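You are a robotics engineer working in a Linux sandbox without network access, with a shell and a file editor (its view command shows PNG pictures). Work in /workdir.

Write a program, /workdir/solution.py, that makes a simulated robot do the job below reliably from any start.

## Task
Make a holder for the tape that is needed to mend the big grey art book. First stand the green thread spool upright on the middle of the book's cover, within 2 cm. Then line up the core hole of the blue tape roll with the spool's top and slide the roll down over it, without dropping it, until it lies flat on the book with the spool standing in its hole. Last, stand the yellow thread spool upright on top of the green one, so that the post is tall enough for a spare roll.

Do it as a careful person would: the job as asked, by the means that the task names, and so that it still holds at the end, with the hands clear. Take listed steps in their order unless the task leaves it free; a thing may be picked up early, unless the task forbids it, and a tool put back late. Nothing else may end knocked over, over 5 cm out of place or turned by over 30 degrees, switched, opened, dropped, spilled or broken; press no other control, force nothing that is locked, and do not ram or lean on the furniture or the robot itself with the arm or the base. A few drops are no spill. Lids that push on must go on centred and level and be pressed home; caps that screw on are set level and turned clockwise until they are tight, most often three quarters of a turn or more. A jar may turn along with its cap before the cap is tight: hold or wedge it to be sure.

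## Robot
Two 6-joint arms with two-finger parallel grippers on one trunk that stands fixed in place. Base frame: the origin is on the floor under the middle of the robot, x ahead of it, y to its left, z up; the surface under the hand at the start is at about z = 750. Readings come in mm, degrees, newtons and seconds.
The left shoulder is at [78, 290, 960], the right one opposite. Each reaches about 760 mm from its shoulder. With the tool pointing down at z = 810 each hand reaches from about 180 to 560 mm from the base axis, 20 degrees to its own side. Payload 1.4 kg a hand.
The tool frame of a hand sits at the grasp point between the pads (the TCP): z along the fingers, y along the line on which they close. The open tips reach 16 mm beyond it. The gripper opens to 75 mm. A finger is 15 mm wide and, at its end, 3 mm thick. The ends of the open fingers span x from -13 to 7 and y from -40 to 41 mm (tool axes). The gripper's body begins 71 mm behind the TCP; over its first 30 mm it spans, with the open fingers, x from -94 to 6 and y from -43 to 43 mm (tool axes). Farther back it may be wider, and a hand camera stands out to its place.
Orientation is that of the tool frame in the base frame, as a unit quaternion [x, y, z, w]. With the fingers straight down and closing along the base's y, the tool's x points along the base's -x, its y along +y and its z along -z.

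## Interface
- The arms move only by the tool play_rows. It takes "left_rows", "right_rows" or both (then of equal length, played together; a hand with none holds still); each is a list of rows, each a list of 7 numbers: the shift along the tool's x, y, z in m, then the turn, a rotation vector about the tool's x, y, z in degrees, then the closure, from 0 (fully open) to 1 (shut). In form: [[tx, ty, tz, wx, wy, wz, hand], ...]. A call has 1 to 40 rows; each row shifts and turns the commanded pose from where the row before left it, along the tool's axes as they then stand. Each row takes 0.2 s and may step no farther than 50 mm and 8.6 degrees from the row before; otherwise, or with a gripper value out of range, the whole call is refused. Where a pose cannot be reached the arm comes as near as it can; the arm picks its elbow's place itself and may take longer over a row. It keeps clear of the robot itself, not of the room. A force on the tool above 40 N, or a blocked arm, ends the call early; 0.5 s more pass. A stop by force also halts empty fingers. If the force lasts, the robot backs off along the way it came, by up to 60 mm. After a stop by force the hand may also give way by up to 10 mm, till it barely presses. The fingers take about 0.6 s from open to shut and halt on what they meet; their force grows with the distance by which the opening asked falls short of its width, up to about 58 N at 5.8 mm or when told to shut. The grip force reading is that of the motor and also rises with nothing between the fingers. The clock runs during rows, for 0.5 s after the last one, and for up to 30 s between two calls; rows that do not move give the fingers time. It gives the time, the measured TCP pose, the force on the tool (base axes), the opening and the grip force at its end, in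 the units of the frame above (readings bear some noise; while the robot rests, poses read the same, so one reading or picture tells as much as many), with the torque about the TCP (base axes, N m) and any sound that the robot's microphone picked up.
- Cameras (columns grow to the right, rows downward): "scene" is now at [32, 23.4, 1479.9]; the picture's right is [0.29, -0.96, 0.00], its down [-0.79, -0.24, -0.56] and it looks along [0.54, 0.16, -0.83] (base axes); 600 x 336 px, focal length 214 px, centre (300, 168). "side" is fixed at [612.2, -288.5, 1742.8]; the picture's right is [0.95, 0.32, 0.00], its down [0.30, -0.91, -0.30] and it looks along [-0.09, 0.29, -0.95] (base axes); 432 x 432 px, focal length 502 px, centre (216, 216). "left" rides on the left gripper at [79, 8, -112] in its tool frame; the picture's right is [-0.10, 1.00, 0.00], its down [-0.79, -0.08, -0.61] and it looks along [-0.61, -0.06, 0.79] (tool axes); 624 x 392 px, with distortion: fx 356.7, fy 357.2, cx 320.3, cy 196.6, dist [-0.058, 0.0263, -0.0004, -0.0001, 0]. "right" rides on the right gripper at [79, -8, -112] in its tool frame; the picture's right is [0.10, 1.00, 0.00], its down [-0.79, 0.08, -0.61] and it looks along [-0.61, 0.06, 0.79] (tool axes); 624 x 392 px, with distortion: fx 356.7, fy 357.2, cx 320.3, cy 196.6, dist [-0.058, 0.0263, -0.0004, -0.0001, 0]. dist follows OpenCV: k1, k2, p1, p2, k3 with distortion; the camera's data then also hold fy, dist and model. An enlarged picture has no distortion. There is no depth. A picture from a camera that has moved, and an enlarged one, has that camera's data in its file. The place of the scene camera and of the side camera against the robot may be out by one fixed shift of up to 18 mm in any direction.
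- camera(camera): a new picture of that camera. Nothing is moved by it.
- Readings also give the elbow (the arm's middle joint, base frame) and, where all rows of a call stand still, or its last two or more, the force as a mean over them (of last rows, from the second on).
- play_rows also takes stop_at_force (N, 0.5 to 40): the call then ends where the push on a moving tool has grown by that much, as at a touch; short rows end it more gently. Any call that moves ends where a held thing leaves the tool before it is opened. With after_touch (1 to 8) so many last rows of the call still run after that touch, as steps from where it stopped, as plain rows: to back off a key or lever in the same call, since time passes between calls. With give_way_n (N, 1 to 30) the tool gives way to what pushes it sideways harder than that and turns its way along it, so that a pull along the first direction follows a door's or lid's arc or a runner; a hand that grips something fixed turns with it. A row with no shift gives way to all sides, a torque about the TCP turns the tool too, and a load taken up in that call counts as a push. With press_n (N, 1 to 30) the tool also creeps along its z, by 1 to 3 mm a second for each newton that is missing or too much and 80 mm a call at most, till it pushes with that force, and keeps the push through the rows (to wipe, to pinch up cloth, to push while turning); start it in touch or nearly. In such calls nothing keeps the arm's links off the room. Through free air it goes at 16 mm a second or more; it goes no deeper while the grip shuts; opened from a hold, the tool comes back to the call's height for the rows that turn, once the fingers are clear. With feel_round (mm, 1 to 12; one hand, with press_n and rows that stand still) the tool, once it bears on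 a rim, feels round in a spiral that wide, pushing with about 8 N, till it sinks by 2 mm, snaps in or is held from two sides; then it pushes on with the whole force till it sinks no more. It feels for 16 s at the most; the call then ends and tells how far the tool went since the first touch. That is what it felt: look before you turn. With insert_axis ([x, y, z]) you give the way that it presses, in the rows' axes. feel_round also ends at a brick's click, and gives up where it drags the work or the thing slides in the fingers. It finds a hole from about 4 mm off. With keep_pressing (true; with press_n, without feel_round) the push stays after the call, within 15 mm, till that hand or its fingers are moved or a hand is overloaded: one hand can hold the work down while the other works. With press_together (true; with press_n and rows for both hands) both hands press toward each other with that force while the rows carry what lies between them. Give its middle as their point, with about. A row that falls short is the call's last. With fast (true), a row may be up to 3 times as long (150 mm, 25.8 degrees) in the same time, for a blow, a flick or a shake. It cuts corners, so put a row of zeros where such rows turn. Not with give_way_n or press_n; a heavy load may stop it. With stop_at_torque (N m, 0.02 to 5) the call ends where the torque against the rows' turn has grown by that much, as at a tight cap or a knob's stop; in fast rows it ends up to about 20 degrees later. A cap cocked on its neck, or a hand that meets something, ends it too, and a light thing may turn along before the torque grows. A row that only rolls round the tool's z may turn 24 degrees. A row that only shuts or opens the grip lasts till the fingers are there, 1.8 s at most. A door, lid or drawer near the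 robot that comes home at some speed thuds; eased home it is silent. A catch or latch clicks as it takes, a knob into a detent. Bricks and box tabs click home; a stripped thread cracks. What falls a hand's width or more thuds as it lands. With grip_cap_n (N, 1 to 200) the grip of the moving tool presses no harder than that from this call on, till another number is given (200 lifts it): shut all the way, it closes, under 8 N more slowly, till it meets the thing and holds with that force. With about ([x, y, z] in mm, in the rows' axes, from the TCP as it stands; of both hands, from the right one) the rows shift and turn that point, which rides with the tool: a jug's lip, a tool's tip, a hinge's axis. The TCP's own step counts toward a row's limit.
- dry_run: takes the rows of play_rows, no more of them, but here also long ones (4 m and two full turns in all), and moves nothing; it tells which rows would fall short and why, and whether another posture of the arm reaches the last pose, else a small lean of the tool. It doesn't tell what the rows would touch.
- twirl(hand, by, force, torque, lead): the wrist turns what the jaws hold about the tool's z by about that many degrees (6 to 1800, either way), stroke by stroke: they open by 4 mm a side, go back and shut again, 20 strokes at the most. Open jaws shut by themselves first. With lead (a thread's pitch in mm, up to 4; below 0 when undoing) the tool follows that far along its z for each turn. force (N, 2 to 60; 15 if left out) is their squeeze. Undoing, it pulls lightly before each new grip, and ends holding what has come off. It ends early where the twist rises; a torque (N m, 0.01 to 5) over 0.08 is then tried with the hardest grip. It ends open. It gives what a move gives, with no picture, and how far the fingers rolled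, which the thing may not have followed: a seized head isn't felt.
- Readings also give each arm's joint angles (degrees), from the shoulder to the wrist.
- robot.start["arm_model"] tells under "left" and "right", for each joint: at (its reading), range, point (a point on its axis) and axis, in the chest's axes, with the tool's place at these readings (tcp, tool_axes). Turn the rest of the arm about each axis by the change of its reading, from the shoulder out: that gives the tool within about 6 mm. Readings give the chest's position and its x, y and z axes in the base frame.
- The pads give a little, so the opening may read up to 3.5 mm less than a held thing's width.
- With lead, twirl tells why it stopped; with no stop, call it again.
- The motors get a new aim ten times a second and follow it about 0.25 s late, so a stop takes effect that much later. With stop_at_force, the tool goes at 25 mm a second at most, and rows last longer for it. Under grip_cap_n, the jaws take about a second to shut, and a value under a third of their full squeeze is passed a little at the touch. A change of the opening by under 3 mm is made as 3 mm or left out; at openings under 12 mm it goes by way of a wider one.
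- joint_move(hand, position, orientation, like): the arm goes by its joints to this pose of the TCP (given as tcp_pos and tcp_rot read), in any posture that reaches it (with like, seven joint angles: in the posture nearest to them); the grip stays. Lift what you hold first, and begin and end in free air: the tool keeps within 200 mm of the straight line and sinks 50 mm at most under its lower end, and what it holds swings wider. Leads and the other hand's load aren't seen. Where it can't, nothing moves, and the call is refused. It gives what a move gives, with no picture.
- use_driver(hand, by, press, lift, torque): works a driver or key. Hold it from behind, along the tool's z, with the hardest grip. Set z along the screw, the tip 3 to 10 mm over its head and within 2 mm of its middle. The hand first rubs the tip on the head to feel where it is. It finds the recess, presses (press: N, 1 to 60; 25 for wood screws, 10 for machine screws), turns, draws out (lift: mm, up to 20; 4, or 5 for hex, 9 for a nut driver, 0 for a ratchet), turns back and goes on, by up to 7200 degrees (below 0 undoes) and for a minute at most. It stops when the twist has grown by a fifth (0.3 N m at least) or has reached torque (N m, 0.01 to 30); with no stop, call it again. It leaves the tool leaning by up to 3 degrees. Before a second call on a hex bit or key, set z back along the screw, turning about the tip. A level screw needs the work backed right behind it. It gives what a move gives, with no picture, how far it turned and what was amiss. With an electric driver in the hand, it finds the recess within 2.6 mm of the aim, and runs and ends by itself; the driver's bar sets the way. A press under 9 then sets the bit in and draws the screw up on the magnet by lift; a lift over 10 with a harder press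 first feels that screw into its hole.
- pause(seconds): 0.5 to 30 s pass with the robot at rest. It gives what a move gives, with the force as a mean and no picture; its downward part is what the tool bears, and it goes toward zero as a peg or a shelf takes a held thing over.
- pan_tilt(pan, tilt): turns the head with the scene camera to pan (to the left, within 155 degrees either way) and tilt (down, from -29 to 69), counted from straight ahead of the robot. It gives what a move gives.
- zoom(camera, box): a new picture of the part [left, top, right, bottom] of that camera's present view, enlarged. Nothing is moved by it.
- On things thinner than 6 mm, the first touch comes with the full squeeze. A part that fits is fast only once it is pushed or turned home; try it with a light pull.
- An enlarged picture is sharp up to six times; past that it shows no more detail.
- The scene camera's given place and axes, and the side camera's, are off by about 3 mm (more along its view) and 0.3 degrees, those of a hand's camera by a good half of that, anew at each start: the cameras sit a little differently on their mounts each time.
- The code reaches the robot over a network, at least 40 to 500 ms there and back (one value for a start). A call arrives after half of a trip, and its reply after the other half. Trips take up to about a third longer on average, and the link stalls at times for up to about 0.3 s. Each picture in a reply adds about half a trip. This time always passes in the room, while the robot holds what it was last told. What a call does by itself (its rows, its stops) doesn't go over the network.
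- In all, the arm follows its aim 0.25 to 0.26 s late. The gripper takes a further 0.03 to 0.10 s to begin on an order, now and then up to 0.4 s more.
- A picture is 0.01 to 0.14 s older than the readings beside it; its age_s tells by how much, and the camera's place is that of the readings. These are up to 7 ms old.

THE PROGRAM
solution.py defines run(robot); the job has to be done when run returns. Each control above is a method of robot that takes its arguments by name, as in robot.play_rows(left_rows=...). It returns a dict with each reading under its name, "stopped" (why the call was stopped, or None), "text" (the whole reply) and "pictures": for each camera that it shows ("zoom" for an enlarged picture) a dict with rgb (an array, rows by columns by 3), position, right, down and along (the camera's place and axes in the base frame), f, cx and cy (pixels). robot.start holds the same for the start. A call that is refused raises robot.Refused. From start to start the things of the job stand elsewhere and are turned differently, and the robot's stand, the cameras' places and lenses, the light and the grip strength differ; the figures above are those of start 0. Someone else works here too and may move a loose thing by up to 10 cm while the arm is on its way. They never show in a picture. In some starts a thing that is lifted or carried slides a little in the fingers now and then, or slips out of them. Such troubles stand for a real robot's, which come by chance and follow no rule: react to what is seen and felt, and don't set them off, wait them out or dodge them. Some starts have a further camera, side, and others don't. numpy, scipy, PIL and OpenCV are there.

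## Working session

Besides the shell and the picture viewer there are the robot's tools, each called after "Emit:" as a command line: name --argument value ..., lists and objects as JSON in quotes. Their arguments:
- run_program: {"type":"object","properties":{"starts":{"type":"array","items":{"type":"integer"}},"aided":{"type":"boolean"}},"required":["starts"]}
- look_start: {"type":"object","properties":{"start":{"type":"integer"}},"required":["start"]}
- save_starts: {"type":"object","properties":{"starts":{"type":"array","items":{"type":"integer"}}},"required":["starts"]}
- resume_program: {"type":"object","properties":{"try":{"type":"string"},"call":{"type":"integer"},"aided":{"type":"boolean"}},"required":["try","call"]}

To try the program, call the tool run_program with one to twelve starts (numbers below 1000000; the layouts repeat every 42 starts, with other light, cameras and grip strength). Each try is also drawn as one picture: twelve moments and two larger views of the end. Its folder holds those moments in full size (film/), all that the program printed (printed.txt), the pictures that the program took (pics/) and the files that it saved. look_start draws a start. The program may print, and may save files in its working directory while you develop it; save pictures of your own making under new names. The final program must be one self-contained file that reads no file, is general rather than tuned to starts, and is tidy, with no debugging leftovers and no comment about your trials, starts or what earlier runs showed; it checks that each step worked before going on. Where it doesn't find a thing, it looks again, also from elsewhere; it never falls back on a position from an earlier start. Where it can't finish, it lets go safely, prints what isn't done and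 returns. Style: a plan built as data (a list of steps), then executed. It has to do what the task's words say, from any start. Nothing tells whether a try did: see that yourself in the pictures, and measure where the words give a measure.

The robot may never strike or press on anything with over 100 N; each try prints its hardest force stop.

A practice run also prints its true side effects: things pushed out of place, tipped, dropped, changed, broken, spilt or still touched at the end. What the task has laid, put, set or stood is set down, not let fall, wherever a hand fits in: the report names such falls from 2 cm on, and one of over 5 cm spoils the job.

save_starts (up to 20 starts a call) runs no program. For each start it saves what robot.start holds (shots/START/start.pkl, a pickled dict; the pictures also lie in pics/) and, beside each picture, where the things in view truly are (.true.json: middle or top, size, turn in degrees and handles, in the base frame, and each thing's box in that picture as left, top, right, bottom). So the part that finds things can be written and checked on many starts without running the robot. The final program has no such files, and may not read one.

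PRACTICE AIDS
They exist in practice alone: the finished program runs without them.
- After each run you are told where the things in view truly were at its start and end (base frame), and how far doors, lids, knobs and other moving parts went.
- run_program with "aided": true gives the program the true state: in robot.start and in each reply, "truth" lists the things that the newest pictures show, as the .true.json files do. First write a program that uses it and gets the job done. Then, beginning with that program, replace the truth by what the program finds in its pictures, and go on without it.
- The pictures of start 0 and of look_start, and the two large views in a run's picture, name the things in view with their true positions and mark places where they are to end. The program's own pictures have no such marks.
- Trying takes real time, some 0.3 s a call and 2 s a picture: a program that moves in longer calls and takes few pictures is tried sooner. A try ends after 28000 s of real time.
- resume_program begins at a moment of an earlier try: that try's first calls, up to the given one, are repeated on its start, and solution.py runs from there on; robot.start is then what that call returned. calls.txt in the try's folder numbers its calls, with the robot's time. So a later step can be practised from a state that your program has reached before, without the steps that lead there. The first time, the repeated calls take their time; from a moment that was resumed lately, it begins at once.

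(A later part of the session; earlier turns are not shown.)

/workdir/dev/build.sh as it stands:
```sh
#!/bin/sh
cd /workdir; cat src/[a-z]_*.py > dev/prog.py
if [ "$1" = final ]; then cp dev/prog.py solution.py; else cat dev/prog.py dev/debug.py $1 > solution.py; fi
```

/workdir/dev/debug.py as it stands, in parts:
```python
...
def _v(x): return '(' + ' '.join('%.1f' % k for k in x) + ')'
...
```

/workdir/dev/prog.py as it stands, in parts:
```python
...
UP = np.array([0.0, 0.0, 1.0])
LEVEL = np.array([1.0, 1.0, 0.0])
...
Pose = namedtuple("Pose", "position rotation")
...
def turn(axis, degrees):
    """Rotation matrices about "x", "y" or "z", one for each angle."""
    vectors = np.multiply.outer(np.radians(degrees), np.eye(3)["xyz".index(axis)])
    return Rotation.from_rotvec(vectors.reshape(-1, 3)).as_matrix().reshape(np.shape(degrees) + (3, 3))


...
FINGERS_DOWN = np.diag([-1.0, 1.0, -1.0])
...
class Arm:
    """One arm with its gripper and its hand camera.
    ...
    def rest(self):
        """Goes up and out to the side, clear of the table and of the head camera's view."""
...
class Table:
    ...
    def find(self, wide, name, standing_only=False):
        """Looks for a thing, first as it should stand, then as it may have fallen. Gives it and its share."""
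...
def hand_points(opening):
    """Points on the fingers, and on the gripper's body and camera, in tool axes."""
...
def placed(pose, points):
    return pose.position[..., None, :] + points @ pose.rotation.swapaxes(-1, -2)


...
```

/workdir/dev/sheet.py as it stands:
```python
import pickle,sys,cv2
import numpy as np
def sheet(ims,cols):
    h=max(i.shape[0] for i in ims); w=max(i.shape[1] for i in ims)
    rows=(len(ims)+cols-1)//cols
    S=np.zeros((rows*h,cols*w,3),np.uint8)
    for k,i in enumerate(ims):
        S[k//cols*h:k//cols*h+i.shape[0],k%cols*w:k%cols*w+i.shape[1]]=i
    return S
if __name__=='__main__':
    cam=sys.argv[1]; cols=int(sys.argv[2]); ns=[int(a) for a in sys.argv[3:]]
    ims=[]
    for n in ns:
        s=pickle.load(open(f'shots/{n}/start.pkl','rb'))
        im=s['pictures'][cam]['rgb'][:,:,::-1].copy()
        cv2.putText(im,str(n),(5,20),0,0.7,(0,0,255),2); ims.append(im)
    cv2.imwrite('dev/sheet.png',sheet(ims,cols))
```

Emit:
run_program --starts '[30,9,37,0,16,18]'

```text
start 30: the program ran to its end; ended at 221 s after 167 calls; force stops 0; side effects: none; picture: runs/020_start30/film.png
truly, at the start (base frame, mm): thread spool middle [518.0, -79.0, 777.0], turned 106.0 degrees; art book middle [645.0, 197.0, 768.0], turned -93.0 degrees; masking tape middle [663.0, -165.0, 762.0], turned -22.0 degrees; thread spool middle [483.0, -247.0, 777.0], turned 117.0 degrees
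truly, at the end (base frame, mm): thread spool middle [650.0, 196.0, 813.0], turned 137.0 degrees; art book middle [645.0, 197.0, 768.0], turned -93.0 degrees; masking tape middle [654.0, 205.0, 798.0], turned 56.0 degrees; thread spool middle [649.0, 195.0, 867.0], turned 178.0 degrees
truly, parts that move: table easel drawer slides from 0 (shut) to 150 (open) mm: 0 at the start, 0 to 0 on the way, 0 at the end; paint dryer power switch turns from 0 (shut) to 50 (open) degrees: -0 at the start, -0 to -0 on the way, -0 at the end
The tape holder stands.

start 9: the program ran to its end; ended at 163 s after 130 calls; force stops 0; side effects: none; picture: runs/020_start9/film.png
truly, at the start (base frame, mm): thread spool middle [477.0, -143.0, 777.0], turned -81.0 degrees; art book middle [655.0, -25.0, 768.0], turned -176.0 degrees; masking tape middle [786.0, -311.0, 762.0], turned -46.0 degrees; thread spool middle [451.0, -398.0, 777.0], turned -121.0 degrees
truly, at the end (base frame, mm): thread spool middle [656.0, -26.0, 813.0], turned -61.0 degrees; art book middle [655.0, -25.0, 768.0], turned -176.0 degrees; masking tape middle [660.0, -35.0, 798.0], turned -36.0 degrees; thread spool middle [656.0, -27.0, 867.0], turned -82.0 degrees
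truly, parts that move: table easel drawer slides from 0 (shut) to 150 (open) mm: 0 at the start, 0 to 0 on the way, 0 at the end; paint dryer power switch turns from 0 (shut) to 50 (open) degrees: -0 at the start, -0 to -0 on the way, -0 at the end
The tape holder stands.

start 37: the program ran to its end; ended at 160 s after 123 calls; force stops 0; side effects: none; picture: runs/020_start37/film.png
truly, at the start (base frame, mm): thread spool middle [331.0, -35.0, 777.0], turned 104.0 degrees; art book middle [607.0, -80.0, 768.0], turned 132.0 degrees; masking tape middle [469.0, -285.0, 762.0], turned -45.0 degrees; thread spool middle [316.0, -139.0, 777.0], turned -22.0 degrees
truly, at the end (base frame, mm): thread spool middle [610.0, -76.0, 813.0], turned 87.0 degrees; art book middle [607.0, -80.0, 768.0], turned 132.0 degrees; masking tape middle [613.0, -83.0, 798.0], turned -40.0 degrees; thread spool middle [608.0, -78.0, 867.0], turned -72.0 degrees; drawing folder middle [279.0, -718.0, 766.0], turned 137.0 degrees; sketchbook middle [124.0, -746.0, 761.0], turned 137.0 degrees; sketchbook middle [141.0, -750.0, 755.0], turned 132.0 degrees
truly, parts that move: table easel drawer slides from 0 (shut) to 150 (open) mm: 0 at the start, 0 to 0 on the way, 0 at the end; paint dryer power switch turns from 0 (shut) to 50 (open) degrees: -0 at the start, -0 to -0 on the way, -0 at the end
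The tape holder stands.

start 0: the program ran to its end; ended at 165 s after 125 calls; force stops 0; side effects: none; picture: runs/020_start0/film.png
truly, at the start (base frame, mm): thread spool middle [465.0, 22.0, 777.0], turned -91.0 degrees; art book middle [647.0, 142.0, 768.0], turned 89.0 degrees; masking tape middle [664.0, -215.0, 762.0], turned -40.0 degrees; thread spool middle [488.0, -85.0, 777.0], turned 61.0 degrees
truly, at the end (base frame, mm): thread spool middle [645.0, 133.0, 813.0], turned -112.0 degrees; art book middle [647.0, 142.0, 768.0], turned 89.0 degrees; masking tape middle [648.0, 141.0, 798.0], turned 19.0 degrees; thread spool middle [644.0, 133.0, 867.0], turned 87.0 degrees
truly, parts that move: table easel drawer slides from 0 (shut) to 150 (open) mm: 0 at the start, 0 to 0 on the way, 0 at the end; paint dryer power switch turns from 0 (shut) to 50 (open) degrees: -0 at the start, -0 to -0 on the way, -0 at the end
The tape holder stands.

start 16: the program ran to its end; ended at 127 s after 104 calls; force stops 0; side effects: none; picture: runs/020_start16/film.png
truly, at the start (base frame, mm): thread spool middle [398.0, -274.0, 777.0], turned -162.0 degrees; art book middle [618.0, -66.0, 768.0], turned 84.0 degrees; masking tape middle [724.0, -325.0, 762.0], turned -115.0 degrees; thread spool middle [454.0, -366.0, 777.0], turned 127.0 degrees
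truly, at the end (base frame, mm): thread spool middle [622.0, -65.0, 813.0], turned 178.0 degrees; art book middle [618.0, -66.0, 768.0], turned 84.0 degrees; masking tape middle [627.0, -72.0, 798.0], turned -83.0 degrees; thread spool middle [621.0, -66.0, 867.0], turned 173.0 degrees
truly, parts that move: table easel drawer slides from 0 (shut) to 150 (open) mm: 0 at the start, 0 to 0 on the way, 0 at the end; paint dryer power switch turns from 0 (shut) to 50 (open) degrees: -0 at the start, -0 to -0 on the way, -0 at the end
The tape holder stands.

start 18: the program ran to its end; ended at 241 s after 180 calls; force stops 0; side effects: none; picture: runs/020_start18/film.png
truly, at the start (base frame, mm): thread spool middle [380.0, -136.0, 777.0], turned 74.0 degrees; art book middle [573.0, -16.0, 768.0], turned 50.0 degrees; masking tape middle [472.0, -363.0, 762.0], turned -50.0 degrees; thread spool middle [306.0, -146.0, 777.0], turned -170.0 degrees
truly, at the end (base frame, mm): thread spool middle [570.0, -24.0, 813.0], turned 86.0 degrees; art book middle [573.0, -16.0, 768.0], turned 50.0 degrees; masking tape middle [576.0, -31.0, 798.0], turned -30.0 degrees; thread spool middle [564.0, -24.0, 867.0], turned -144.0 degrees; drawing folder middle [279.0, -718.0, 766.0], turned 137.0 degrees; sketchbook middle [124.0, -746.0, 761.0], turned 137.0 degrees; sketchbook middle [141.0, -750.0, 755.0], turned 132.0 degrees
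truly, parts that move: table easel drawer slides from 0 (shut) to 150 (open) mm: 0 at the start, 0 to 0 on the way, 0 at the end; paint dryer power switch turns from 0 (shut) to 50 (open) degrees: -0 at the start, -0 to -0 on the way, -0 at the end
The tape holder stands.
```

```bash
cd /workdir && ls runs | tail -8 && for d in runs/020_*; do echo == $d; grep -E "SETBACK|!!|TAKE|PULL" $d/dbg.txt; done; cmp solution.py <(cat dev/prog.py dev/debug.py) && echo build-ok
```

```text
018_start37
019_start37
020_start0
020_start16
020_start18
020_start30
020_start37
020_start9
== runs/020_start0
#9 TAKE green left cost 1.2 pitch 46 yaw 44 d367 hold (4.2 0.0 -1.4)
#38 TAKE tape right cost 5.9 pitch 45 yaw 7 d446 hold (8.5 -48.0 2.8)
#67 TAKE tape left cost 1.3 pitch 41 yaw 15 d322 hold (8.3 -48.0 3.4)
#98 TAKE yellow left cost 0.2 pitch 46 yaw 2 d411 hold (4.2 0.0 -1.4)
== runs/020_start16
#9 TAKE green right cost 0.8 pitch 45 yaw 34 d207 hold (4.2 0.0 -1.4)
#39 TAKE tape right cost 5.3 pitch 48 yaw -14 d485 hold (8.6 48.0 2.4)
#71 TAKE yellow right cost 0.8 pitch 50 yaw -11 d227 hold (4.1 0.0 -1.7)
== runs/020_start18
#9 TAKE green right cost 0.4 pitch 46 yaw -18 d221 hold (4.2 0.0 -1.4)
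#18 SETBACK the hand camera does not find the green spool where it was
#25 TAKE green left cost 0.8 pitch 46 yaw 23 d389 hold (4.2 0.0 -1.4)
#54 TAKE tape right cost 1.4 pitch 41 yaw 4 d279 hold (8.3 48.0 3.4)
#61 SETBACK the hand camera does not find the tape roll where it was
#68 TAKE tape right cost 1.6 pitch 41 yaw -27 d225 hold (8.3 -48.0 3.4)
#85 SETBACK the hand camera does not find the green spool under the tape roll
#92 SETBACK the hand camera does not find the green spool under the tape roll
#98 SETBACK the hand camera does not find the green spool under the tape roll
#115 TAKE tape right cost 1.4 pitch 41 yaw 3 d252 hold (8.3 48.0 3.4)
#147 TAKE yellow left cost 0.4 pitch 49 yaw 0 d333 hold (4.1 0.0 -1.7)
== runs/020_start30
#9 TAKE green left cost 0.1 pitch 46 yaw -1 d433 hold (4.2 0.0 -1.4)
#40 TAKE tape right cost 6.3 pitch 48 yaw 12 d447 hold (8.6 -48.0 2.4)
#70 TAKE tape left cost 1.8 pitch 45 yaw -5 d345 hold (8.5 -48.0 2.8)
#106 TAKE yellow right cost 5.1 pitch 42 yaw 2 d287 hold (4.3 0.0 -1.1)
#133 TAKE yellow left cost 1.2 pitch 54 yaw 0 d283 hold (4.0 0.0 -2.0)
== runs/020_start37
#9 TAKE green right cost 0.3 pitch 46 yaw -24 d230 hold (4.2 0.0 -1.4)
  !! 15 play_rows None [('right hand out of reach, approached as far as the arm can', "row 3 (row 3: the arm would meet the robot's body; short by 11.0 mm and 0.0 degrees)")]
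#16 SETBACK the hand camera does not find the green spool where it was
#24 TAKE green right cost 0.2 pitch 46 yaw -19 d316 hold (4.2 0.0 -1.4)
#52 TAKE tape right cost 1.4 pitch 41 yaw -4 d259 hold (8.3 48.0 3.4)
#69 SETBACK the hand camera does not find the green spool under the tape roll
#90 TAKE yellow right cost 0.8 pitch 45 yaw 38 d179 hold (4.2 0.0 -1.4)
== runs/020_start9
#9 TAKE green right cost 5.1 pitch 54 yaw 1 d274 hold (4.0 0.0 -2.0)
#15 SETBACK something has been moved
#22 TAKE green right cost 5.2 pitch 54 yaw -20 d331 hold (4.0 0.0 -2.0)
#53 PULL tape right cost 15.8 pitch 54 yaw 46 d512 hold (-0.1 -8.5 30.4)
#70 TAKE tape right cost 4.9 pitch 48 yaw -3 d449 hold (8.6 48.0 2.4)
#103 TAKE yellow right cost 3.3 pitch 54 yaw 4 d237 hold (4.0 0.0 -2.0)
build-ok
```

View /workdir/runs/020_start18/film.png

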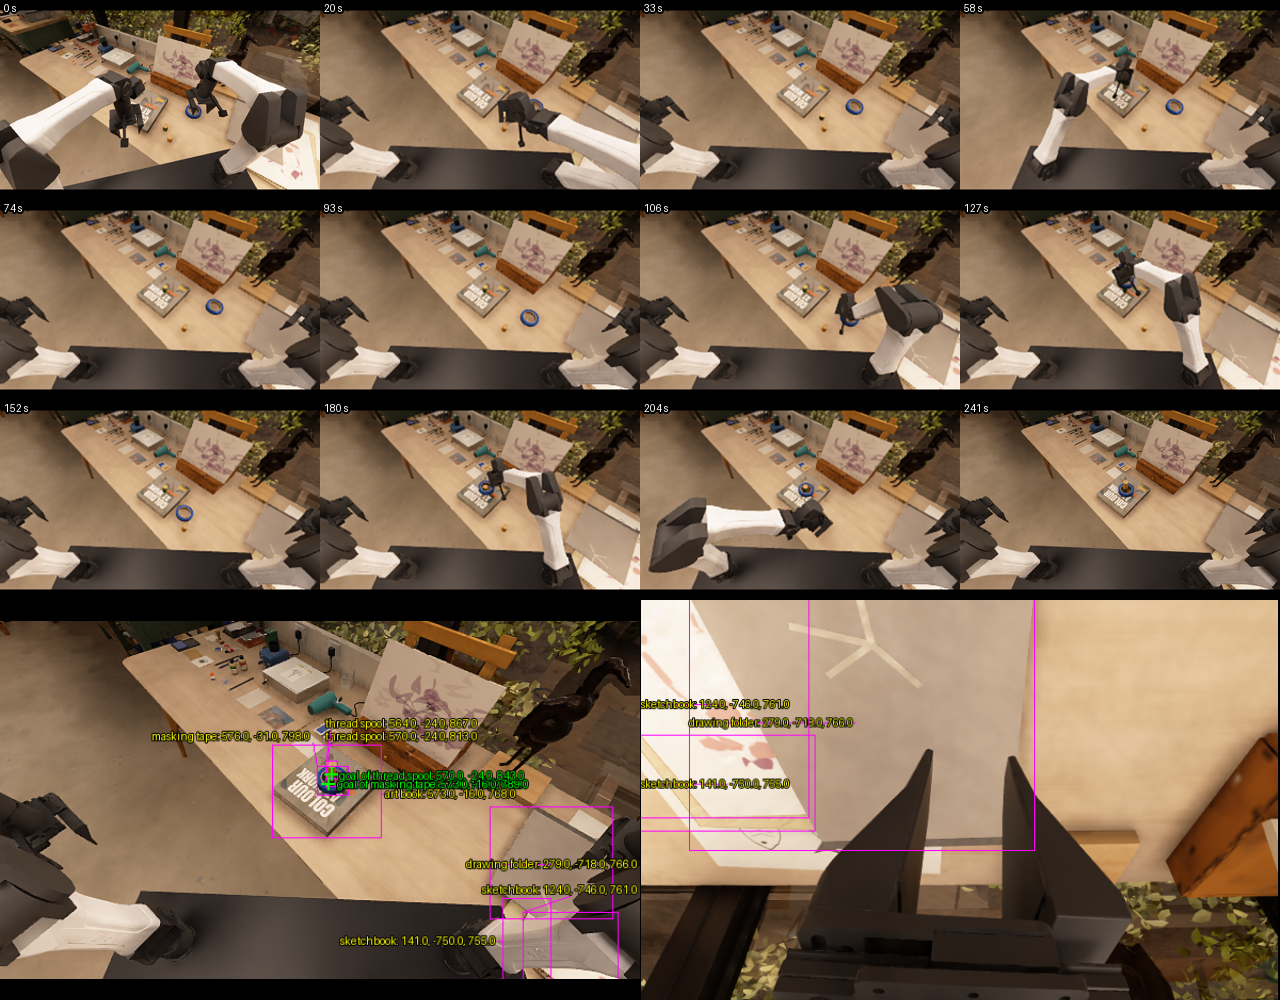

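```bash
cd /workdir && sed -n '/#68 TAKE/,/#115 TAKE/p' runs/020_start18/dbg.txt | cut -c1-170; ls runs/020_start18/*.jpg | xargs -n1 basename | tr '\n' ' '; cat dev/crop.py
```

```text
#68 TAKE tape right cost 1.6 pitch 41 yaw -27 d225 hold (8.3 -48.0 3.4)
   #69 r n2 at (200.3 -519.4 999.8) lag (-0.3 0.6 -0.2) d377 F (-3.2 0.8 -2.1) w54.0/0 
   #70 r n18 at (353.4 -250.6 932.8) lag (-0.7 -1.3 2.8) d260 F (-1.5 -1.8 1.0) w54.0/0 
   #71 r n4 at (354.1 -249.3 859.8) lag (0.2 -0.2 4.7) d213 F (3.0 -1.0 1.6) w54.0/0 
  book sides (1.0 1.0 1.0 0.7)
  #72 find tape s0.00 {'standing_only': True} None
  #72 refresh False
  #73 see tape s1.00 moved (-1.7 -1.5 3.8) rel (27.5 -73.3 -99.6) lean (2.6 -0.9)
   #74 r n4 at (387.2 -265.4 814.4) lag (-4.8 0.3 -0.5) d220 F (-4.0 0.6 1.0) w54.0/0 
  #75 see tape s0.97 moved (-0.4 -0.1 -0.5) rel (0.6 -52.0 -54.7) lean (2.6 -0.9)
   #76 r n4 at (416.0 -271.2 768.5) lag (-2.2 2.0 0.8) d233 F (-2.7 0.0 2.4) w54.0/0 
  #77 see tape s0.88 moved (-0.2 1.2 -0.7) rel (-26.5 -42.6 -9.5) lean (2.5 -1.1)
   #78 r n2 at (417.4 -271.1 768.4) lag (-0.8 2.0 0.7) d233 F (-1.0 -0.0 0.3) w16.8/60 
   #79 r n5 at (411.8 -272.2 809.1) lag (-6.4 1.4 -8.6) d243 F (0.3 0.4 -4.4) w16.8/60 
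  #80 held tape s0.85 rel (-11.5 -44.9 -8.3) tilt (0.9 0.4) 
#80 PUT tape (574.9 -13.9 803.8) bias (3.4 -13.5 -8.2) GOAL
   #81 r n9 at (492.2 -107.3 882.3) lag (-5.2 0.3 -4.1) d368 F (-5.6 -0.6 -2.0) w16.7/60 
  book sides (1.0 1.0 0.9 0.5)
  #82 refresh False
  #83 held tape s0.84 rel (10.7 -45.0 -8.8) tilt (0.9 -0.4) 
  #83 see green s0.86 moved (4.9 5.1 -1.7) rel (116.1 42.9 -74.0) lean (1.7 -0.5)
   #84 r n10 at (547.2 20.3 873.4) lag (-5.8 -0.2 -2.9) d466 F (-11.0 -1.5 -1.5) w16.7/60 
  #85 held tape s0.85 rel (3.7 -46.2 -9.0) tilt (0.8 -0.4) 
#85 SETBACK the hand camera does not find the green spool under the tape roll
   #86 r n3 at (548.2 20.6 903.8) lag (-4.8 -0.5 -12.5) d479 F (-6.0 -1.2 -3.1) w16.7/60 
#86 PUT tape (574.9 -13.9 803.8) bias (5.8 -6.9 -9.9) GOAL
   #87 r n6 at (511.0 -113.6 872.9) lag (-5.3 -1.0 -11.7) d385 F (0.5 1.1 -1.2) w16.7/59 
  book sides (1.0 1.0 0.9 0.4)
  #88 refresh False
  #89 held tape s0.86 rel (19.6 -42.1 -9.4) tilt (2.1 -0.1) 
  #89 see green s0.69 moved (-2.5 -1.6 1.1) rel (97.4 57.5 -63.5) lean (1.7 -0.5)
   #90 r n2 at (509.5 -113.7 894.0) lag (-6.7 -0.5 -15.6) d394 F (-1.5 -0.1 -4.5) w16.7/60 
   #91 r n9 at (541.1 12.3 875.0) lag (-4.9 -1.4 -2.7) d458 F (-10.9 -0.2 -1.1) w16.7/60 
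  #92 held tape s0.88 rel (12.1 -44.9 -9.2) tilt (0.8 -0.5) 
#92 SETBACK the hand camera does not find the green spool under the tape roll
   #93 r n3 at (541.1 13.0 902.4) lag (-4.5 -0.9 -15.3) d471 F (-5.0 -0.6 -3.7) w16.7/60 
#93 PUT tape (574.9 -13.9 803.8) bias (4.1 -9.4 -8.8) GOAL
   #94 r n6 at (509.4 -114.8 875.6) lag (-4.7 -0.3 -10.1) d383 F (8.6 1.3 -1.3) w16.7/60 
  book sides (1.0 1.0 0.8 0.6)
  #95 refresh False
  #96 held tape s0.86 rel (19.4 -42.0 -10.1) tilt (2.2 -0.2) 
  #96 see green s0.69 moved (3.1 0.9 -2.0) rel (102.3 59.0 -68.2) lean (1.7 -0.5)
   #97 r n9 at (542.2 15.0 873.8) lag (-4.1 -0.3 -2.4) d459 F (3.6 -1.1 0.7) w16.7/60 
  #98 held tape s0.86 rel (11.9 -44.6 -9.2) tilt (0.9 -0.5) 
#98 SETBACK the hand camera does not find the green spool under the tape roll
   #99 r n3 at (540.5 13.2 895.6) lag (-6.5 -0.9 -20.6) d472 F (-3.0 -0.6 -4.0) w16.7/60 
#99 PUT tape (412.0 -148.0 767.8) bias (6.6 -7.3 -10.8) 
   #100 r n8 at (409.0 -110.5 850.0) lag (-3.2 0.6 -5.7) d299 F (6.3 0.8 -1.8) w16.7/60 
   #101 r n3 at (409.9 -110.1 807.5) lag (-2.3 0.5 1.8) d284 F (-0.6 -0.7 2.7) w16.7/60 
  book sides (1.0 1.0 0.7 0.7)
  #102 find yellow s0.00 {'standing_only': True} None
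  #102 refresh False
  #103 held tape s0.80 rel (-15.4 -43.5 -9.0) tilt (0.5 -0.6) 
   #104 r n3 at (411.2 -108.8 784.6) lag (-2.0 1.5 2.6) d281 F (-1.1 0.6 1.6) w16.7/60 
   #105 r n2 at (411.9 -108.9 771.6) lag (-1.3 2.0 1.5) d280 F (-0.5 0.1 1.9) w16.7/60 
  touch, expected at 765.7
   #106 r n1 at (413.9 -108.6 771.4) lag (0.6 1.3 4.3) d279 F (0.5 0.4 2.1) w16.7/60 
   #107 r n1 at (415.3 -108.6 771.0) lag (1.8 0.6 6.9) d279 F (-0.6 0.1 4.7) w16.7/60 
#107 LETGO
   #108 r n2 at (415.3 -108.8 769.6) lag (1.8 0.5 5.5) d279 F (-0.2 -0.1 2.5) w30.7/0 
   #109 r n6 at (411.6 -111.3 842.5) lag (-2.7 0.0 -6.6) d297 F (-2.1 -0.8 -3.1) w30.7/0 
   #110 r n22 at (200.2 -519.9 999.0) lag (0.0 0.2 -1.0) d375 F (-4.0 0.2 -3.7) w30.7/0 
#115 SURVEY book (576.9 -5.2 791.3 50.1) green (-1.9 -8.7 26.8) yellow (-267.0 -130.1 -9.0) tape (-158.7 -138.5 -23.9)
#115 TAKE tape right cost 1.4 pitch 41 yaw 3 d252 hold (8.3 48.0 3.4)
d014_see.jpg d016_see.jpg d018_fail.jpg d030_see.jpg d032_see.jpg d034_see.jpg d037_held.jpg d040_held.jpg d059_see.jpg d061_fail.jpg d073_see.jpg d075_see.jpg d077_see.jpg d080_held.jpg d083_held.jpg d083_see.jpg d085_fail.jpg d085_held.jpg d089_held.jpg d089_see.jpg d092_fail.jpg d092_held.jpg d096_held.jpg d096_see.jpg d098_fail.jpg d098_held.jpg d103_held.jpg d120_see.jpg d122_see.jpg d124_see.jpg d127_held.jpg d130_held.jpg d130_see.jpg d132_held.jpg d152_see.jpg d154_see.jpg d156_see.jpg d159_held.jpg d162_held.jpg d162_see.jpg d164_held.jpg d166_held.jpg d169_held.jpg import sys,cv2,glob; sys.path.insert(0,'/workdir/dev')
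from sheet import sheet
run=sys.argv[1]; sc=float(sys.argv[2]); x0,y0,x1,y1=map(int,sys.argv[3].split(',')); ims=[]
for k in sys.argv[4:]:
    for f in sorted(glob.glob('/workdir/runs/%s/d%03d_*.jpg'%(run,int(k)))):
        im=cv2.resize(cv2.imread(f)[y0:y1,x0:x1],None,fx=sc,fy=sc,interpolation=cv2.INTER_CUBIC if sc>1 else cv2.INTER_AREA); cv2.putText(im,f.split('/')[-1][:-4],(4,im.shape[0]-6),0,.5,(255,255,0),1); ims.append(im)
cv2.imwrite('/workdir/dev/sheet.png',sheet(ims,max(1,min(len(ims),1500//ims[0].shape[1]))))
```

```bash
cd /workdir && sed -n '/#9 TAKE/,/#24 TAKE/p' runs/020_start37/dbg.txt | cut -c1-170;  sed -n '/#52 TAKE/,/#90 TAKE/p' runs/020_start37/dbg.txt | cut -c1-170
```

```text
#9 TAKE green right cost 0.3 pitch 46 yaw -24 d230 hold (4.2 0.0 -1.4)
   #10 r n2 at (197.3 -519.6 996.1) lag (-1.8 -2.1 -3.9) d374 F (1.0 1.5 -0.3) w75.0/0 
   #11 r n24 at (259.5 -67.1 928.2) lag (-4.6 0.7 -1.8) d247 F (-4.4 -3.3 -1.8) w75.0/0 
   #12 r n4 at (262.6 -62.0 872.5) lag (1.3 1.7 3.4) d208 F (1.6 0.3 2.7) w75.0/0 
  book sides (0.9 1.0 0.9 0.9)
  #13 find green s0.00 {'standing_only': True} None
  #13 find yellow s0.00 {'standing_only': True} None
  #13 refresh False
  #14 see green s0.91 moved (6.6 4.2 -8.0) rel (63.7 -31.5 -98.2) lean (-1.0 0.1)
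  !! 15 play_rows None [('right hand out of reach, approached as far as the arm can', "row 3 (row 3: the arm would meet the robot's body; short by 11.0 mm and 0.0 degrees
   #15 r n5 at (279.4 -59.0 848.2) lag (-31.6 11.1 25.6) d225 F (-3.7 0.4 0.3) w75.0/0 
#16 SETBACK the hand camera does not find the green spool where it was
   #17 r n3 at (281.3 -55.8 884.3) lag (-27.9 11.9 21.7) d240 F (1.6 0.4 -3.7) w75.0/0 
   #18 r n24 at (171.5 -530.0 1031.0) lag (-3.4 -30.0 31.0) d373 F (0.6 1.7 0.7) w75.0/0 
#24 SURVEY book (603.7 -86.1 791.1 131.9) green (-239.9 136.7 -9.0) yellow (-291.6 -59.6 -9.0) tape (-138.1 -206.0 -23.6)
#24 TAKE green right cost 0.2 pitch 46 yaw -19 d316 hold (4.2 0.0 -1.4)
#52 TAKE tape right cost 1.4 pitch 41 yaw -4 d259 hold (8.3 48.0 3.4)
   #53 r n2 at (198.1 -518.3 999.6) lag (-2.5 -0.7 -0.4) d374 F (-2.1 0.6 -1.7) w54.2/0 
   #54 r n14 at (399.1 -320.9 931.7) lag (0.8 -0.5 1.7) d265 F (-1.6 -1.0 2.0) w54.2/0 
   #55 r n4 at (399.4 -320.4 864.4) lag (1.1 -0.0 4.2) d224 F (0.6 0.2 1.4) w54.2/0 
  book sides (0.9 1.0 0.9 0.9)
  #56 refresh False
  #57 see tape s1.00 moved (-3.1 2.0 -1.7) rel (63.1 42.1 -104.2) lean (-0.7 -0.4)
   #58 r n4 at (432.2 -325.0 815.0) lag (-4.7 0.8 -0.5) d245 F (-3.1 0.4 2.0) w54.2/0 
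  #59 see tape s0.98 moved (0.3 -1.5 0.1) rel (30.0 43.4 -54.7) lean (-0.7 -0.4)
   #60 r n4 at (461.7 -332.8 769.7) lag (-3.6 -0.4 1.4) d265 F (-5.6 2.4 3.1) w54.2/0 
  #61 see tape s0.89 moved (0.2 0.1 0.1) rel (-0.5 49.3 -9.3) lean (-0.6 -0.4)
   #62 r n2 at (464.3 -333.0 771.4) lag (-1.0 -0.4 3.1) d265 F (-1.4 -0.0 1.5) w16.8/54 
   #63 r n5 at (458.4 -332.4 807.9) lag (-6.9 -0.3 -10.4) d273 F (-0.4 0.1 -4.5) w16.8/53 
  #64 held tape s0.84 rel (1.3 47.7 -10.3) tilt (1.5 -0.3) 
#64 PUT tape (607.5 -82.8 803.3) bias (-0.6 8.6 -6.8) GOAL
   #65 r n11 at (503.8 -70.4 886.1) lag (-5.0 -1.4 -2.9) d395 F (-6.9 -1.5 -1.2) w16.8/53 
  book sides (0.8 0.9 0.1 0.8)
  #66 find green s0.00 {'standing_only': True} None
  #66 refresh False
  #67 held tape s0.83 rel (10.6 46.6 -10.8) tilt (1.0 0.0) 
  #67 see green s0.96 moved (2.1 -1.6 2.7) rel (92.0 -52.3 -72.5) lean (-1.6 -1.1)
   #68 r n9 at (622.9 -126.1 882.6) lag (-4.2 0.2 -1.1) d475 F (-14.6 0.4 -2.6) w16.8/53 
  #69 held tape s0.83 rel (3.0 47.7 -10.5) tilt (0.7 0.3) 
#69 SETBACK the hand camera does not find the green spool under the tape roll
   #70 r n3 at (623.4 -126.2 916.6) lag (-3.8 -0.0 -7.1) d488 F (-4.7 0.2 -2.7) w16.8/53 
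#70 PUT tape (607.5 -82.8 803.3) bias (2.1 8.2 -4.1) GOAL
   #71 r n6 at (506.9 -52.5 876.7) lag (-6.1 0.3 -14.7) d421 F (3.0 -0.8 -1.6) w16.8/53 
  book sides (0.8 0.9 0.2 0.8)
  #72 find green s0.00 {'standing_only': True} None
  #72 refresh False
  #73 held tape s0.86 rel (19.3 43.3 -11.7) tilt (2.5 -0.1) 
  #73 see green s0.88 moved (-2.1 1.2 -0.0) rel (77.0 -67.8 -63.2) lean (-1.2 -0.0)
   #74 r n2 at (507.0 -53.0 898.8) lag (-6.2 -0.2 -17.6) d431 F (-2.4 0.3 -4.6) w16.8/53 
   #75 r n9 at (609.5 -128.4 880.8) lag (-7.0 0.5 -3.3) d465 F (-9.8 -1.0 -1.6) w16.8/53 
  #76 held tape s0.83 rel (11.4 46.0 -11.5) tilt (0.9 0.5) 
  #76 below s0.57 moved (-0.8 -1.8 -6.6) MISS (-1.9 -4.5 22.9)
   #77 r n4 at (613.3 -130.6 853.0) lag (-3.9 0.5 0.1) d457 F (0.0 0.7 0.8) w16.8/53 
   #78 r n3 at (610.3 -131.5 831.5) lag (-4.0 0.6 2.6) d449 F (0.8 1.9 1.2) w16.8/52 
   #79 r n2 at (611.2 -131.7 810.5) lag (-3.3 0.2 1.2) d446 F (4.9 1.0 -0.5) w16.8/53 
  touch, expected at 803.9
   #80 r n1 at (612.0 -131.2 808.9) lag (-2.4 0.5 2.6) d445 F (-2.0 1.1 1.0) w16.8/53 
   #81 r n1 at (612.9 -130.9 808.5) lag (-1.4 0.5 5.2) d445 F (0.4 0.6 2.1) w16.8/53 
   #82 r n1 at (612.8 -130.3 808.2) lag (-1.3 1.1 7.9) d445 F (-4.0 -0.1 2.9) w16.8/53 
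#82 LETGO
   #83 r n2 at (612.7 -129.7 808.8) lag (-1.3 1.7 8.5) d445 F (0.1 0.2 1.1) w30.8/0 
   #84 r n6 at (611.6 -131.4 871.5) lag (-2.8 0.4 -13.8) d462 F (-1.4 0.6 -3.0) w30.8/0 
   #85 r n20 at (200.0 -518.4 999.2) lag (-1.3 0.9 -0.8) d374 F (-5.2 1.5 -3.2) w30.8/0 
#90 SURVEY book (604.0 -86.3 791.0 131.9) green (3.3 3.5 27.0) yellow (-291.8 -59.5 -9.0) tape (6.2 -3.2 12.4)
#90 TAKE yellow right cost 0.8 pitch 45 yaw 38 d179 hold (4.2 0.0 -1.4)
```

```bash
cd /workdir && python3 - <<'E'
import sys,cv2,glob; sys.path.insert(0,'/workdir/dev')
from sheet import sheet
fs=['runs/020_start18/d085_fail.jpg','runs/020_start18/d092_fail.jpg','runs/020_start18/d132_held.jpg','runs/020_start37/d069_fail.jpg','runs/020_start37/d076_held.jpg','runs/020_start18/d083_see.jpg']
cv2.imwrite('dev/sheet.png',sheet([cv2.imread(f) for f in fs],2))
E
```

```text
(no output)
```

View /workdir/dev/sheet.png

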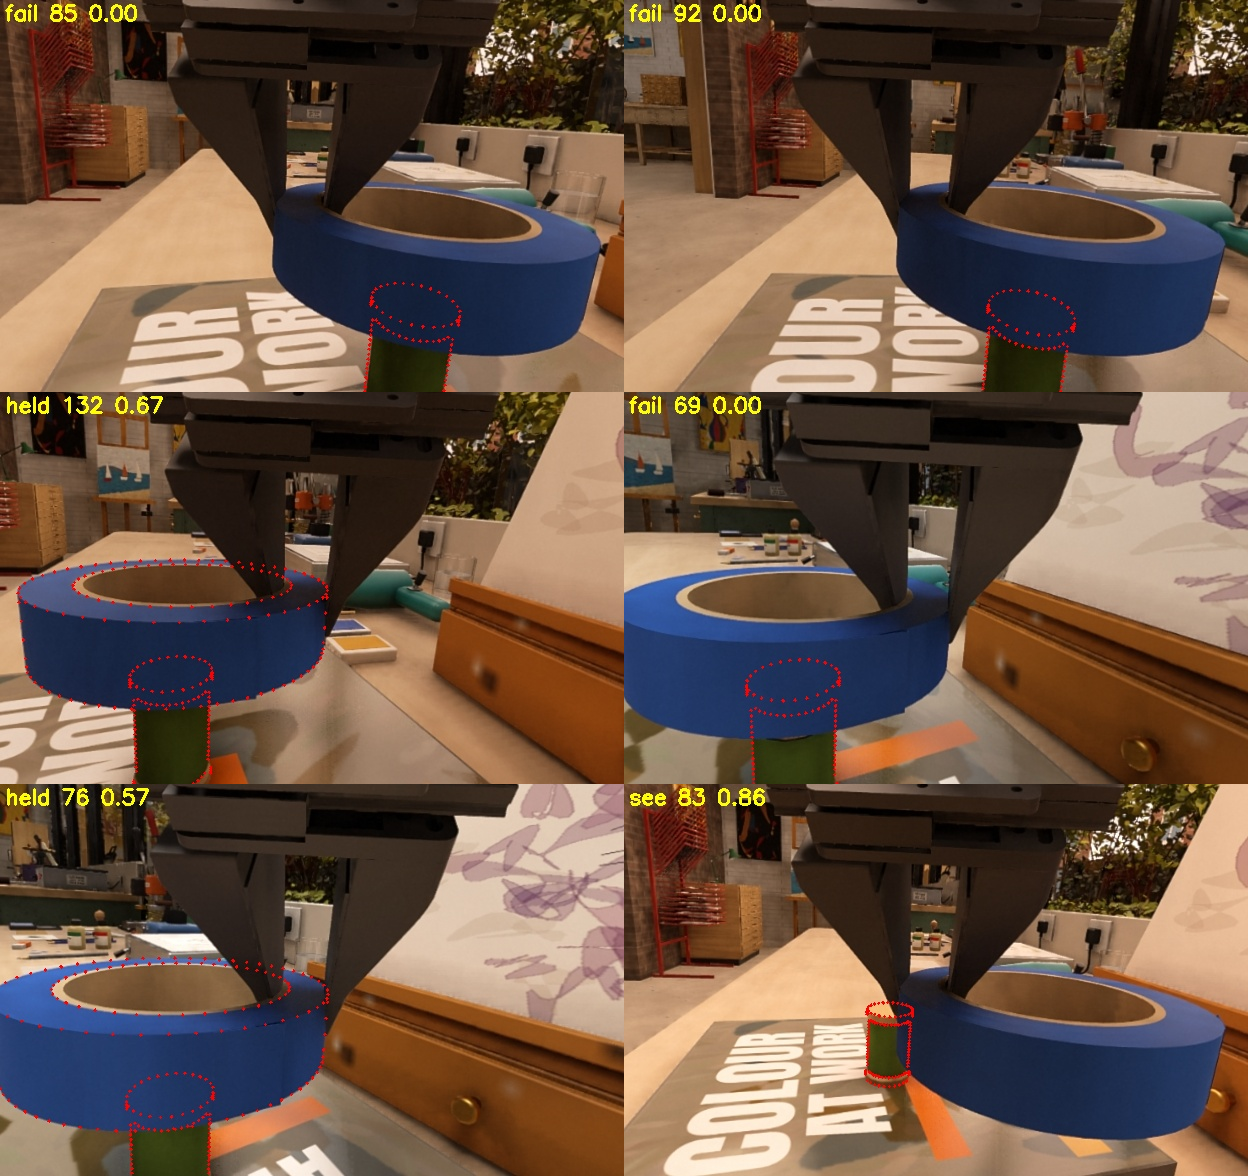

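```bash
cd /workdir && cat dev/x_probe.py; cat > dev/x_trunk.py <<'E'
def run(robot):
    arm = Arm(robot, 'right'); arm.rest()
    out = []
    def test(pose):
        rows = []
        cur = arm.aim
        for aim in (Pose(pose.position * LEVEL + 1000 * UP + [60, 0, 0], pose.rotation), Pose(pose.position + [80, 0, 0], pose.rotation), pose):
            shift = (aim.position - cur.position) @ cur.rotation / 1000
            twist = Rotation.from_matrix(cur.rotation.T @ aim.rotation).as_rotvec(degrees=True)
            rows.append([*shift.tolist(), *twist.tolist(), 0.0]); cur = aim
        r = robot.dry_run(right_rows=rows)
        return r['text']
    first = True
    for pitch, head, y in ((46, 20, -60), (46, 45, 0), (46, 60, 60), (25, 30, -60), (55, 30, -60)):
        for z in (770, 800, 830, 860, 890):
            lo, hi = 200, 400
            why = ''
            while hi - lo > 4:
                x = (lo + hi) / 2
                pose = Pose(np.array([x, y, z], float), turn('z', head) @ turn('y', -pitch) @ FINGERS_DOWN)
                t = test(pose)
                if 'row 3' in t: lo = x; why = t
                else: hi = x
                if first: out.append(t); first = False
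            pose = Pose(np.array([hi, y, z], float), turn('z', head) @ turn('y', -pitch) @ FINGERS_DOWN)
            body = placed(pose, hand_points(75)[1]); k = body[:, 0].argmin()
            out.append('pitch %d head %d y %d z %d: x %.0f rear %s %s' % (pitch, head, y, z, hi, _v(body[k]), why[why.find('row 3'):][:70]))
    open('probe.txt', 'w').write('\n'.join(out))
E
sh dev/build.sh dev/x_trunk.py
```

```text
def run(robot):
    import re; robot = Spy(robot)
    arm = Arm(robot, 'right'); arm.rest(); out = []
    for pitch in (0, 20, 35, 45, 53):
        for z in (775, 820, 865, 930):
            for head in (-20, 30, 60):
                H = turn('z', head); R = H @ turn('y', -pitch) @ FINGERS_DOWN
                P = lambda r: Pose(SHOULDER['right'] * LEVEL + H @ [r, 0, z], R)
                rs = np.arange(440, 60, -12.); rows = []; aim = arm.aim
                for p in [Pose(P(440).position * LEVEL + 1000 * UP, R)] + [P(r) for r in rs]:
                    rows.append([*((p.position - aim.position) @ aim.rotation / 1000).tolist(), *Rotation.from_matrix(aim.rotation.T @ p.rotation).as_rotvec(degrees=True).tolist(), 0]); aim = p
                t = robot.dry_run(right_rows=rows)['text']
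                m = re.search(r'row (\d+): ([^;]*)', t)
                if m:
                    r = rs[max(int(m.group(1)) - 2, 0)]; d, room = posture('right', P(r))
                    out.append('p%d z%d h%d r%d d%.0f room%.0f %s' % (pitch, z, head, r, d, room, m.group(2)[:30]))
                else: out.append('p%d z%d h%d %s' % (pitch, z, head, t[:200]))
    open('dbg.txt', 'w').write('\n'.join(out) + '\n' + t)
```

Emit:
run_program --starts '[37]'

```text
start 37: the program crashed; ended at 4 s after 1 calls; force stops 0; side effects: none; picture: runs/021_start37/film.png
truly, at the start (base frame, mm): thread spool middle [331.0, -35.0, 777.0], turned 104.0 degrees; art book middle [607.0, -80.0, 768.0], turned 132.0 degrees; masking tape middle [469.0, -285.0, 762.0], turned -45.0 degrees; thread spool middle [316.0, -139.0, 777.0], turned -22.0 degrees
truly, at the end (base frame, mm): thread spool middle [331.0, -35.0, 777.0], turned 104.0 degrees; art book middle [607.0, -80.0, 768.0], turned 132.0 degrees; masking tape middle [469.0, -285.0, 762.0], turned -45.0 degrees; thread spool middle [316.0, -139.0, 777.0], turned -22.0 degrees; drawing folder middle [279.0, -718.0, 766.0], turned 137.0 degrees; sketchbook middle [124.0, -746.0, 761.0], turned 137.0 degrees; sketchbook middle [141.0, -750.0, 755.0], turned 132.0 degrees
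Traceback (most recent call last):
  File "solution.py", line 1398, in run
    arm = Arm(robot, 'right'); arm.rest()
                               ~~~~~~~~^^
  File "solution.py", line 623, in rest
    self.move(shifted(now, up=max(930 - now.position[2], 0)), rest)
    ~~~~~~~~~^^^^^^^^^^^^^^^^^^^^^^^^^^^^^^^^^^^^^^^^^^^^^^^^^^^^^^
  File "solution.py", line 571, in move
    stopped = self.play(aims)
  File "solution.py", line 1325, in w
    if after: after(r, *a, **k)
              ~~~~~^^^^^^^^^^^^
  File "solution.py", line 1343, in _played
    L = arm.heading(arm.reading.position); l = DBG['last']
                                               ~~~^^^^^^^^
KeyError: 'last'
```

```bash
cd /workdir && cat runs/021_start37/probe.txt | cut -c1-200
```

```text
cat: runs/021_start37/probe.txt: No such file or directory
```

```bash
cd /workdir && sed -i "s/    arm = Arm(robot, 'right'); arm.rest()/    robot = Spy(robot); arm = Arm(robot, 'right'); arm.rest()/" dev/x_trunk.py && sh dev/build.sh dev/x_trunk.py
```

```text
(no output)
```

Emit:
run_program --starts '[37]'

```text
start 37: the program ran to its end; ended at 30 s after 151 calls; force stops 0; side effects: none; picture: runs/022_start37/film.png
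truly, at the start (base frame, mm): thread spool middle [331.0, -35.0, 777.0], turned 104.0 degrees; art book middle [607.0, -80.0, 768.0], turned 132.0 degrees; masking tape middle [469.0, -285.0, 762.0], turned -45.0 degrees; thread spool middle [316.0, -139.0, 777.0], turned -22.0 degrees
truly, at the end (base frame, mm): thread spool middle [331.0, -35.0, 777.0], turned 104.0 degrees; art book middle [607.0, -80.0, 768.0], turned 132.0 degrees; masking tape middle [469.0, -285.0, 762.0], turned -45.0 degrees; thread spool middle [316.0, -139.0, 777.0], turned -22.0 degrees; drawing folder middle [279.0, -718.0, 766.0], turned 137.0 degrees; sketchbook middle [124.0, -746.0, 761.0], turned 137.0 degrees; sketchbook middle [141.0, -750.0, 755.0], turned 132.0 degrees
```

```bash
cd /workdir && cat runs/022_start37/probe.txt | cut -c1-200; sh dev/build.sh
```

```text
right hand would fall short: row 3 (row 3: the arm would meet the robot's body; short by 17.0 mm and 0.0 degrees; no clear posture reaches the last pose from here; it does with the tool turned by [3.0
pitch 46 head 20 y -60 z 770: x 306 rear (150.7 -96.4 782.8) row 3 (row 3: the arm would meet the robot's body; short by 14.0 mm an
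pitch 46 head 20 y -60 z 800: x 306 rear (150.7 -96.4 812.8) row 3 (row 3: the arm would meet the robot's body; short by 14.0 mm an
pitch 46 head 20 y -60 z 830: x 306 rear (150.7 -96.4 842.8) row 3 (row 3: the arm would meet the robot's body; short by 13.0 mm an
pitch 46 head 20 y -60 z 860: x 306 rear (150.7 -96.4 872.8) row 3 (row 3: the arm would meet the other arm; short by 44.0 mm and 0
pitch 46 head 20 y -60 z 890: x 203 rear (47.6 -96.4 902.8) 
pitch 46 head 45 y 0 z 770: x 203 rear (77.5 -98.7 782.8) 
pitch 46 head 45 y 0 z 800: x 203 rear (77.5 -98.7 812.8) 
pitch 46 head 45 y 0 z 830: x 203 rear (77.5 -98.7 842.8) 
pitch 46 head 45 y 0 z 860: x 203 rear (77.5 -98.7 872.8) 
pitch 46 head 45 y 0 z 890: x 203 rear (77.5 -98.7 902.8) 
pitch 46 head 60 y 60 z 770: x 203 rear (107.4 -67.9 782.8) 
pitch 46 head 60 y 60 z 800: x 203 rear (107.4 -67.9 812.8) 
pitch 46 head 60 y 60 z 830: x 203 rear (107.4 -67.9 842.8) 
pitch 46 head 60 y 60 z 860: x 203 rear (107.4 -67.9 872.8) 
pitch 46 head 60 y 60 z 890: x 203 rear (107.4 -67.9 902.8) 
pitch 25 head 30 y -60 z 770: x 203 rear (69.3 -115.3 838.8) 
pitch 25 head 30 y -60 z 800: x 203 rear (69.3 -115.3 868.8) 
pitch 25 head 30 y -60 z 830: x 203 rear (69.3 -115.3 898.8) 
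pitch 25 head 30 y -60 z 860: x 203 rear (69.3 -115.3 928.8) 
pitch 25 head 30 y -60 z 890: x 203 rear (69.3 -115.3 958.8) 
pitch 55 head 30 y -60 z 770: x 284 rear (136.7 -123.3 779.2) row 3 (row 3: the arm would meet the robot's body; short by 4.0 mm and
pitch 55 head 30 y -60 z 800: x 306 rear (158.5 -123.3 809.2) row 3 (row 3: the arm would meet the robot's body; short by 4.0 mm and
pitch 55 head 30 y -60 z 830: x 306 rear (158.5 -123.3 839.2) row 3 (row 3: the arm would meet the robot's body; short by 5.0 mm and
pitch 55 head 30 y -60 z 860: x 303 rear (155.4 -123.3 869.2) row 3 (row 3: the arm would meet the robot's body; short by 5.0 mm and
pitch 55 head 30 y -60 z 890: x 203 rear (55.4 -123.3 899.2) 
```

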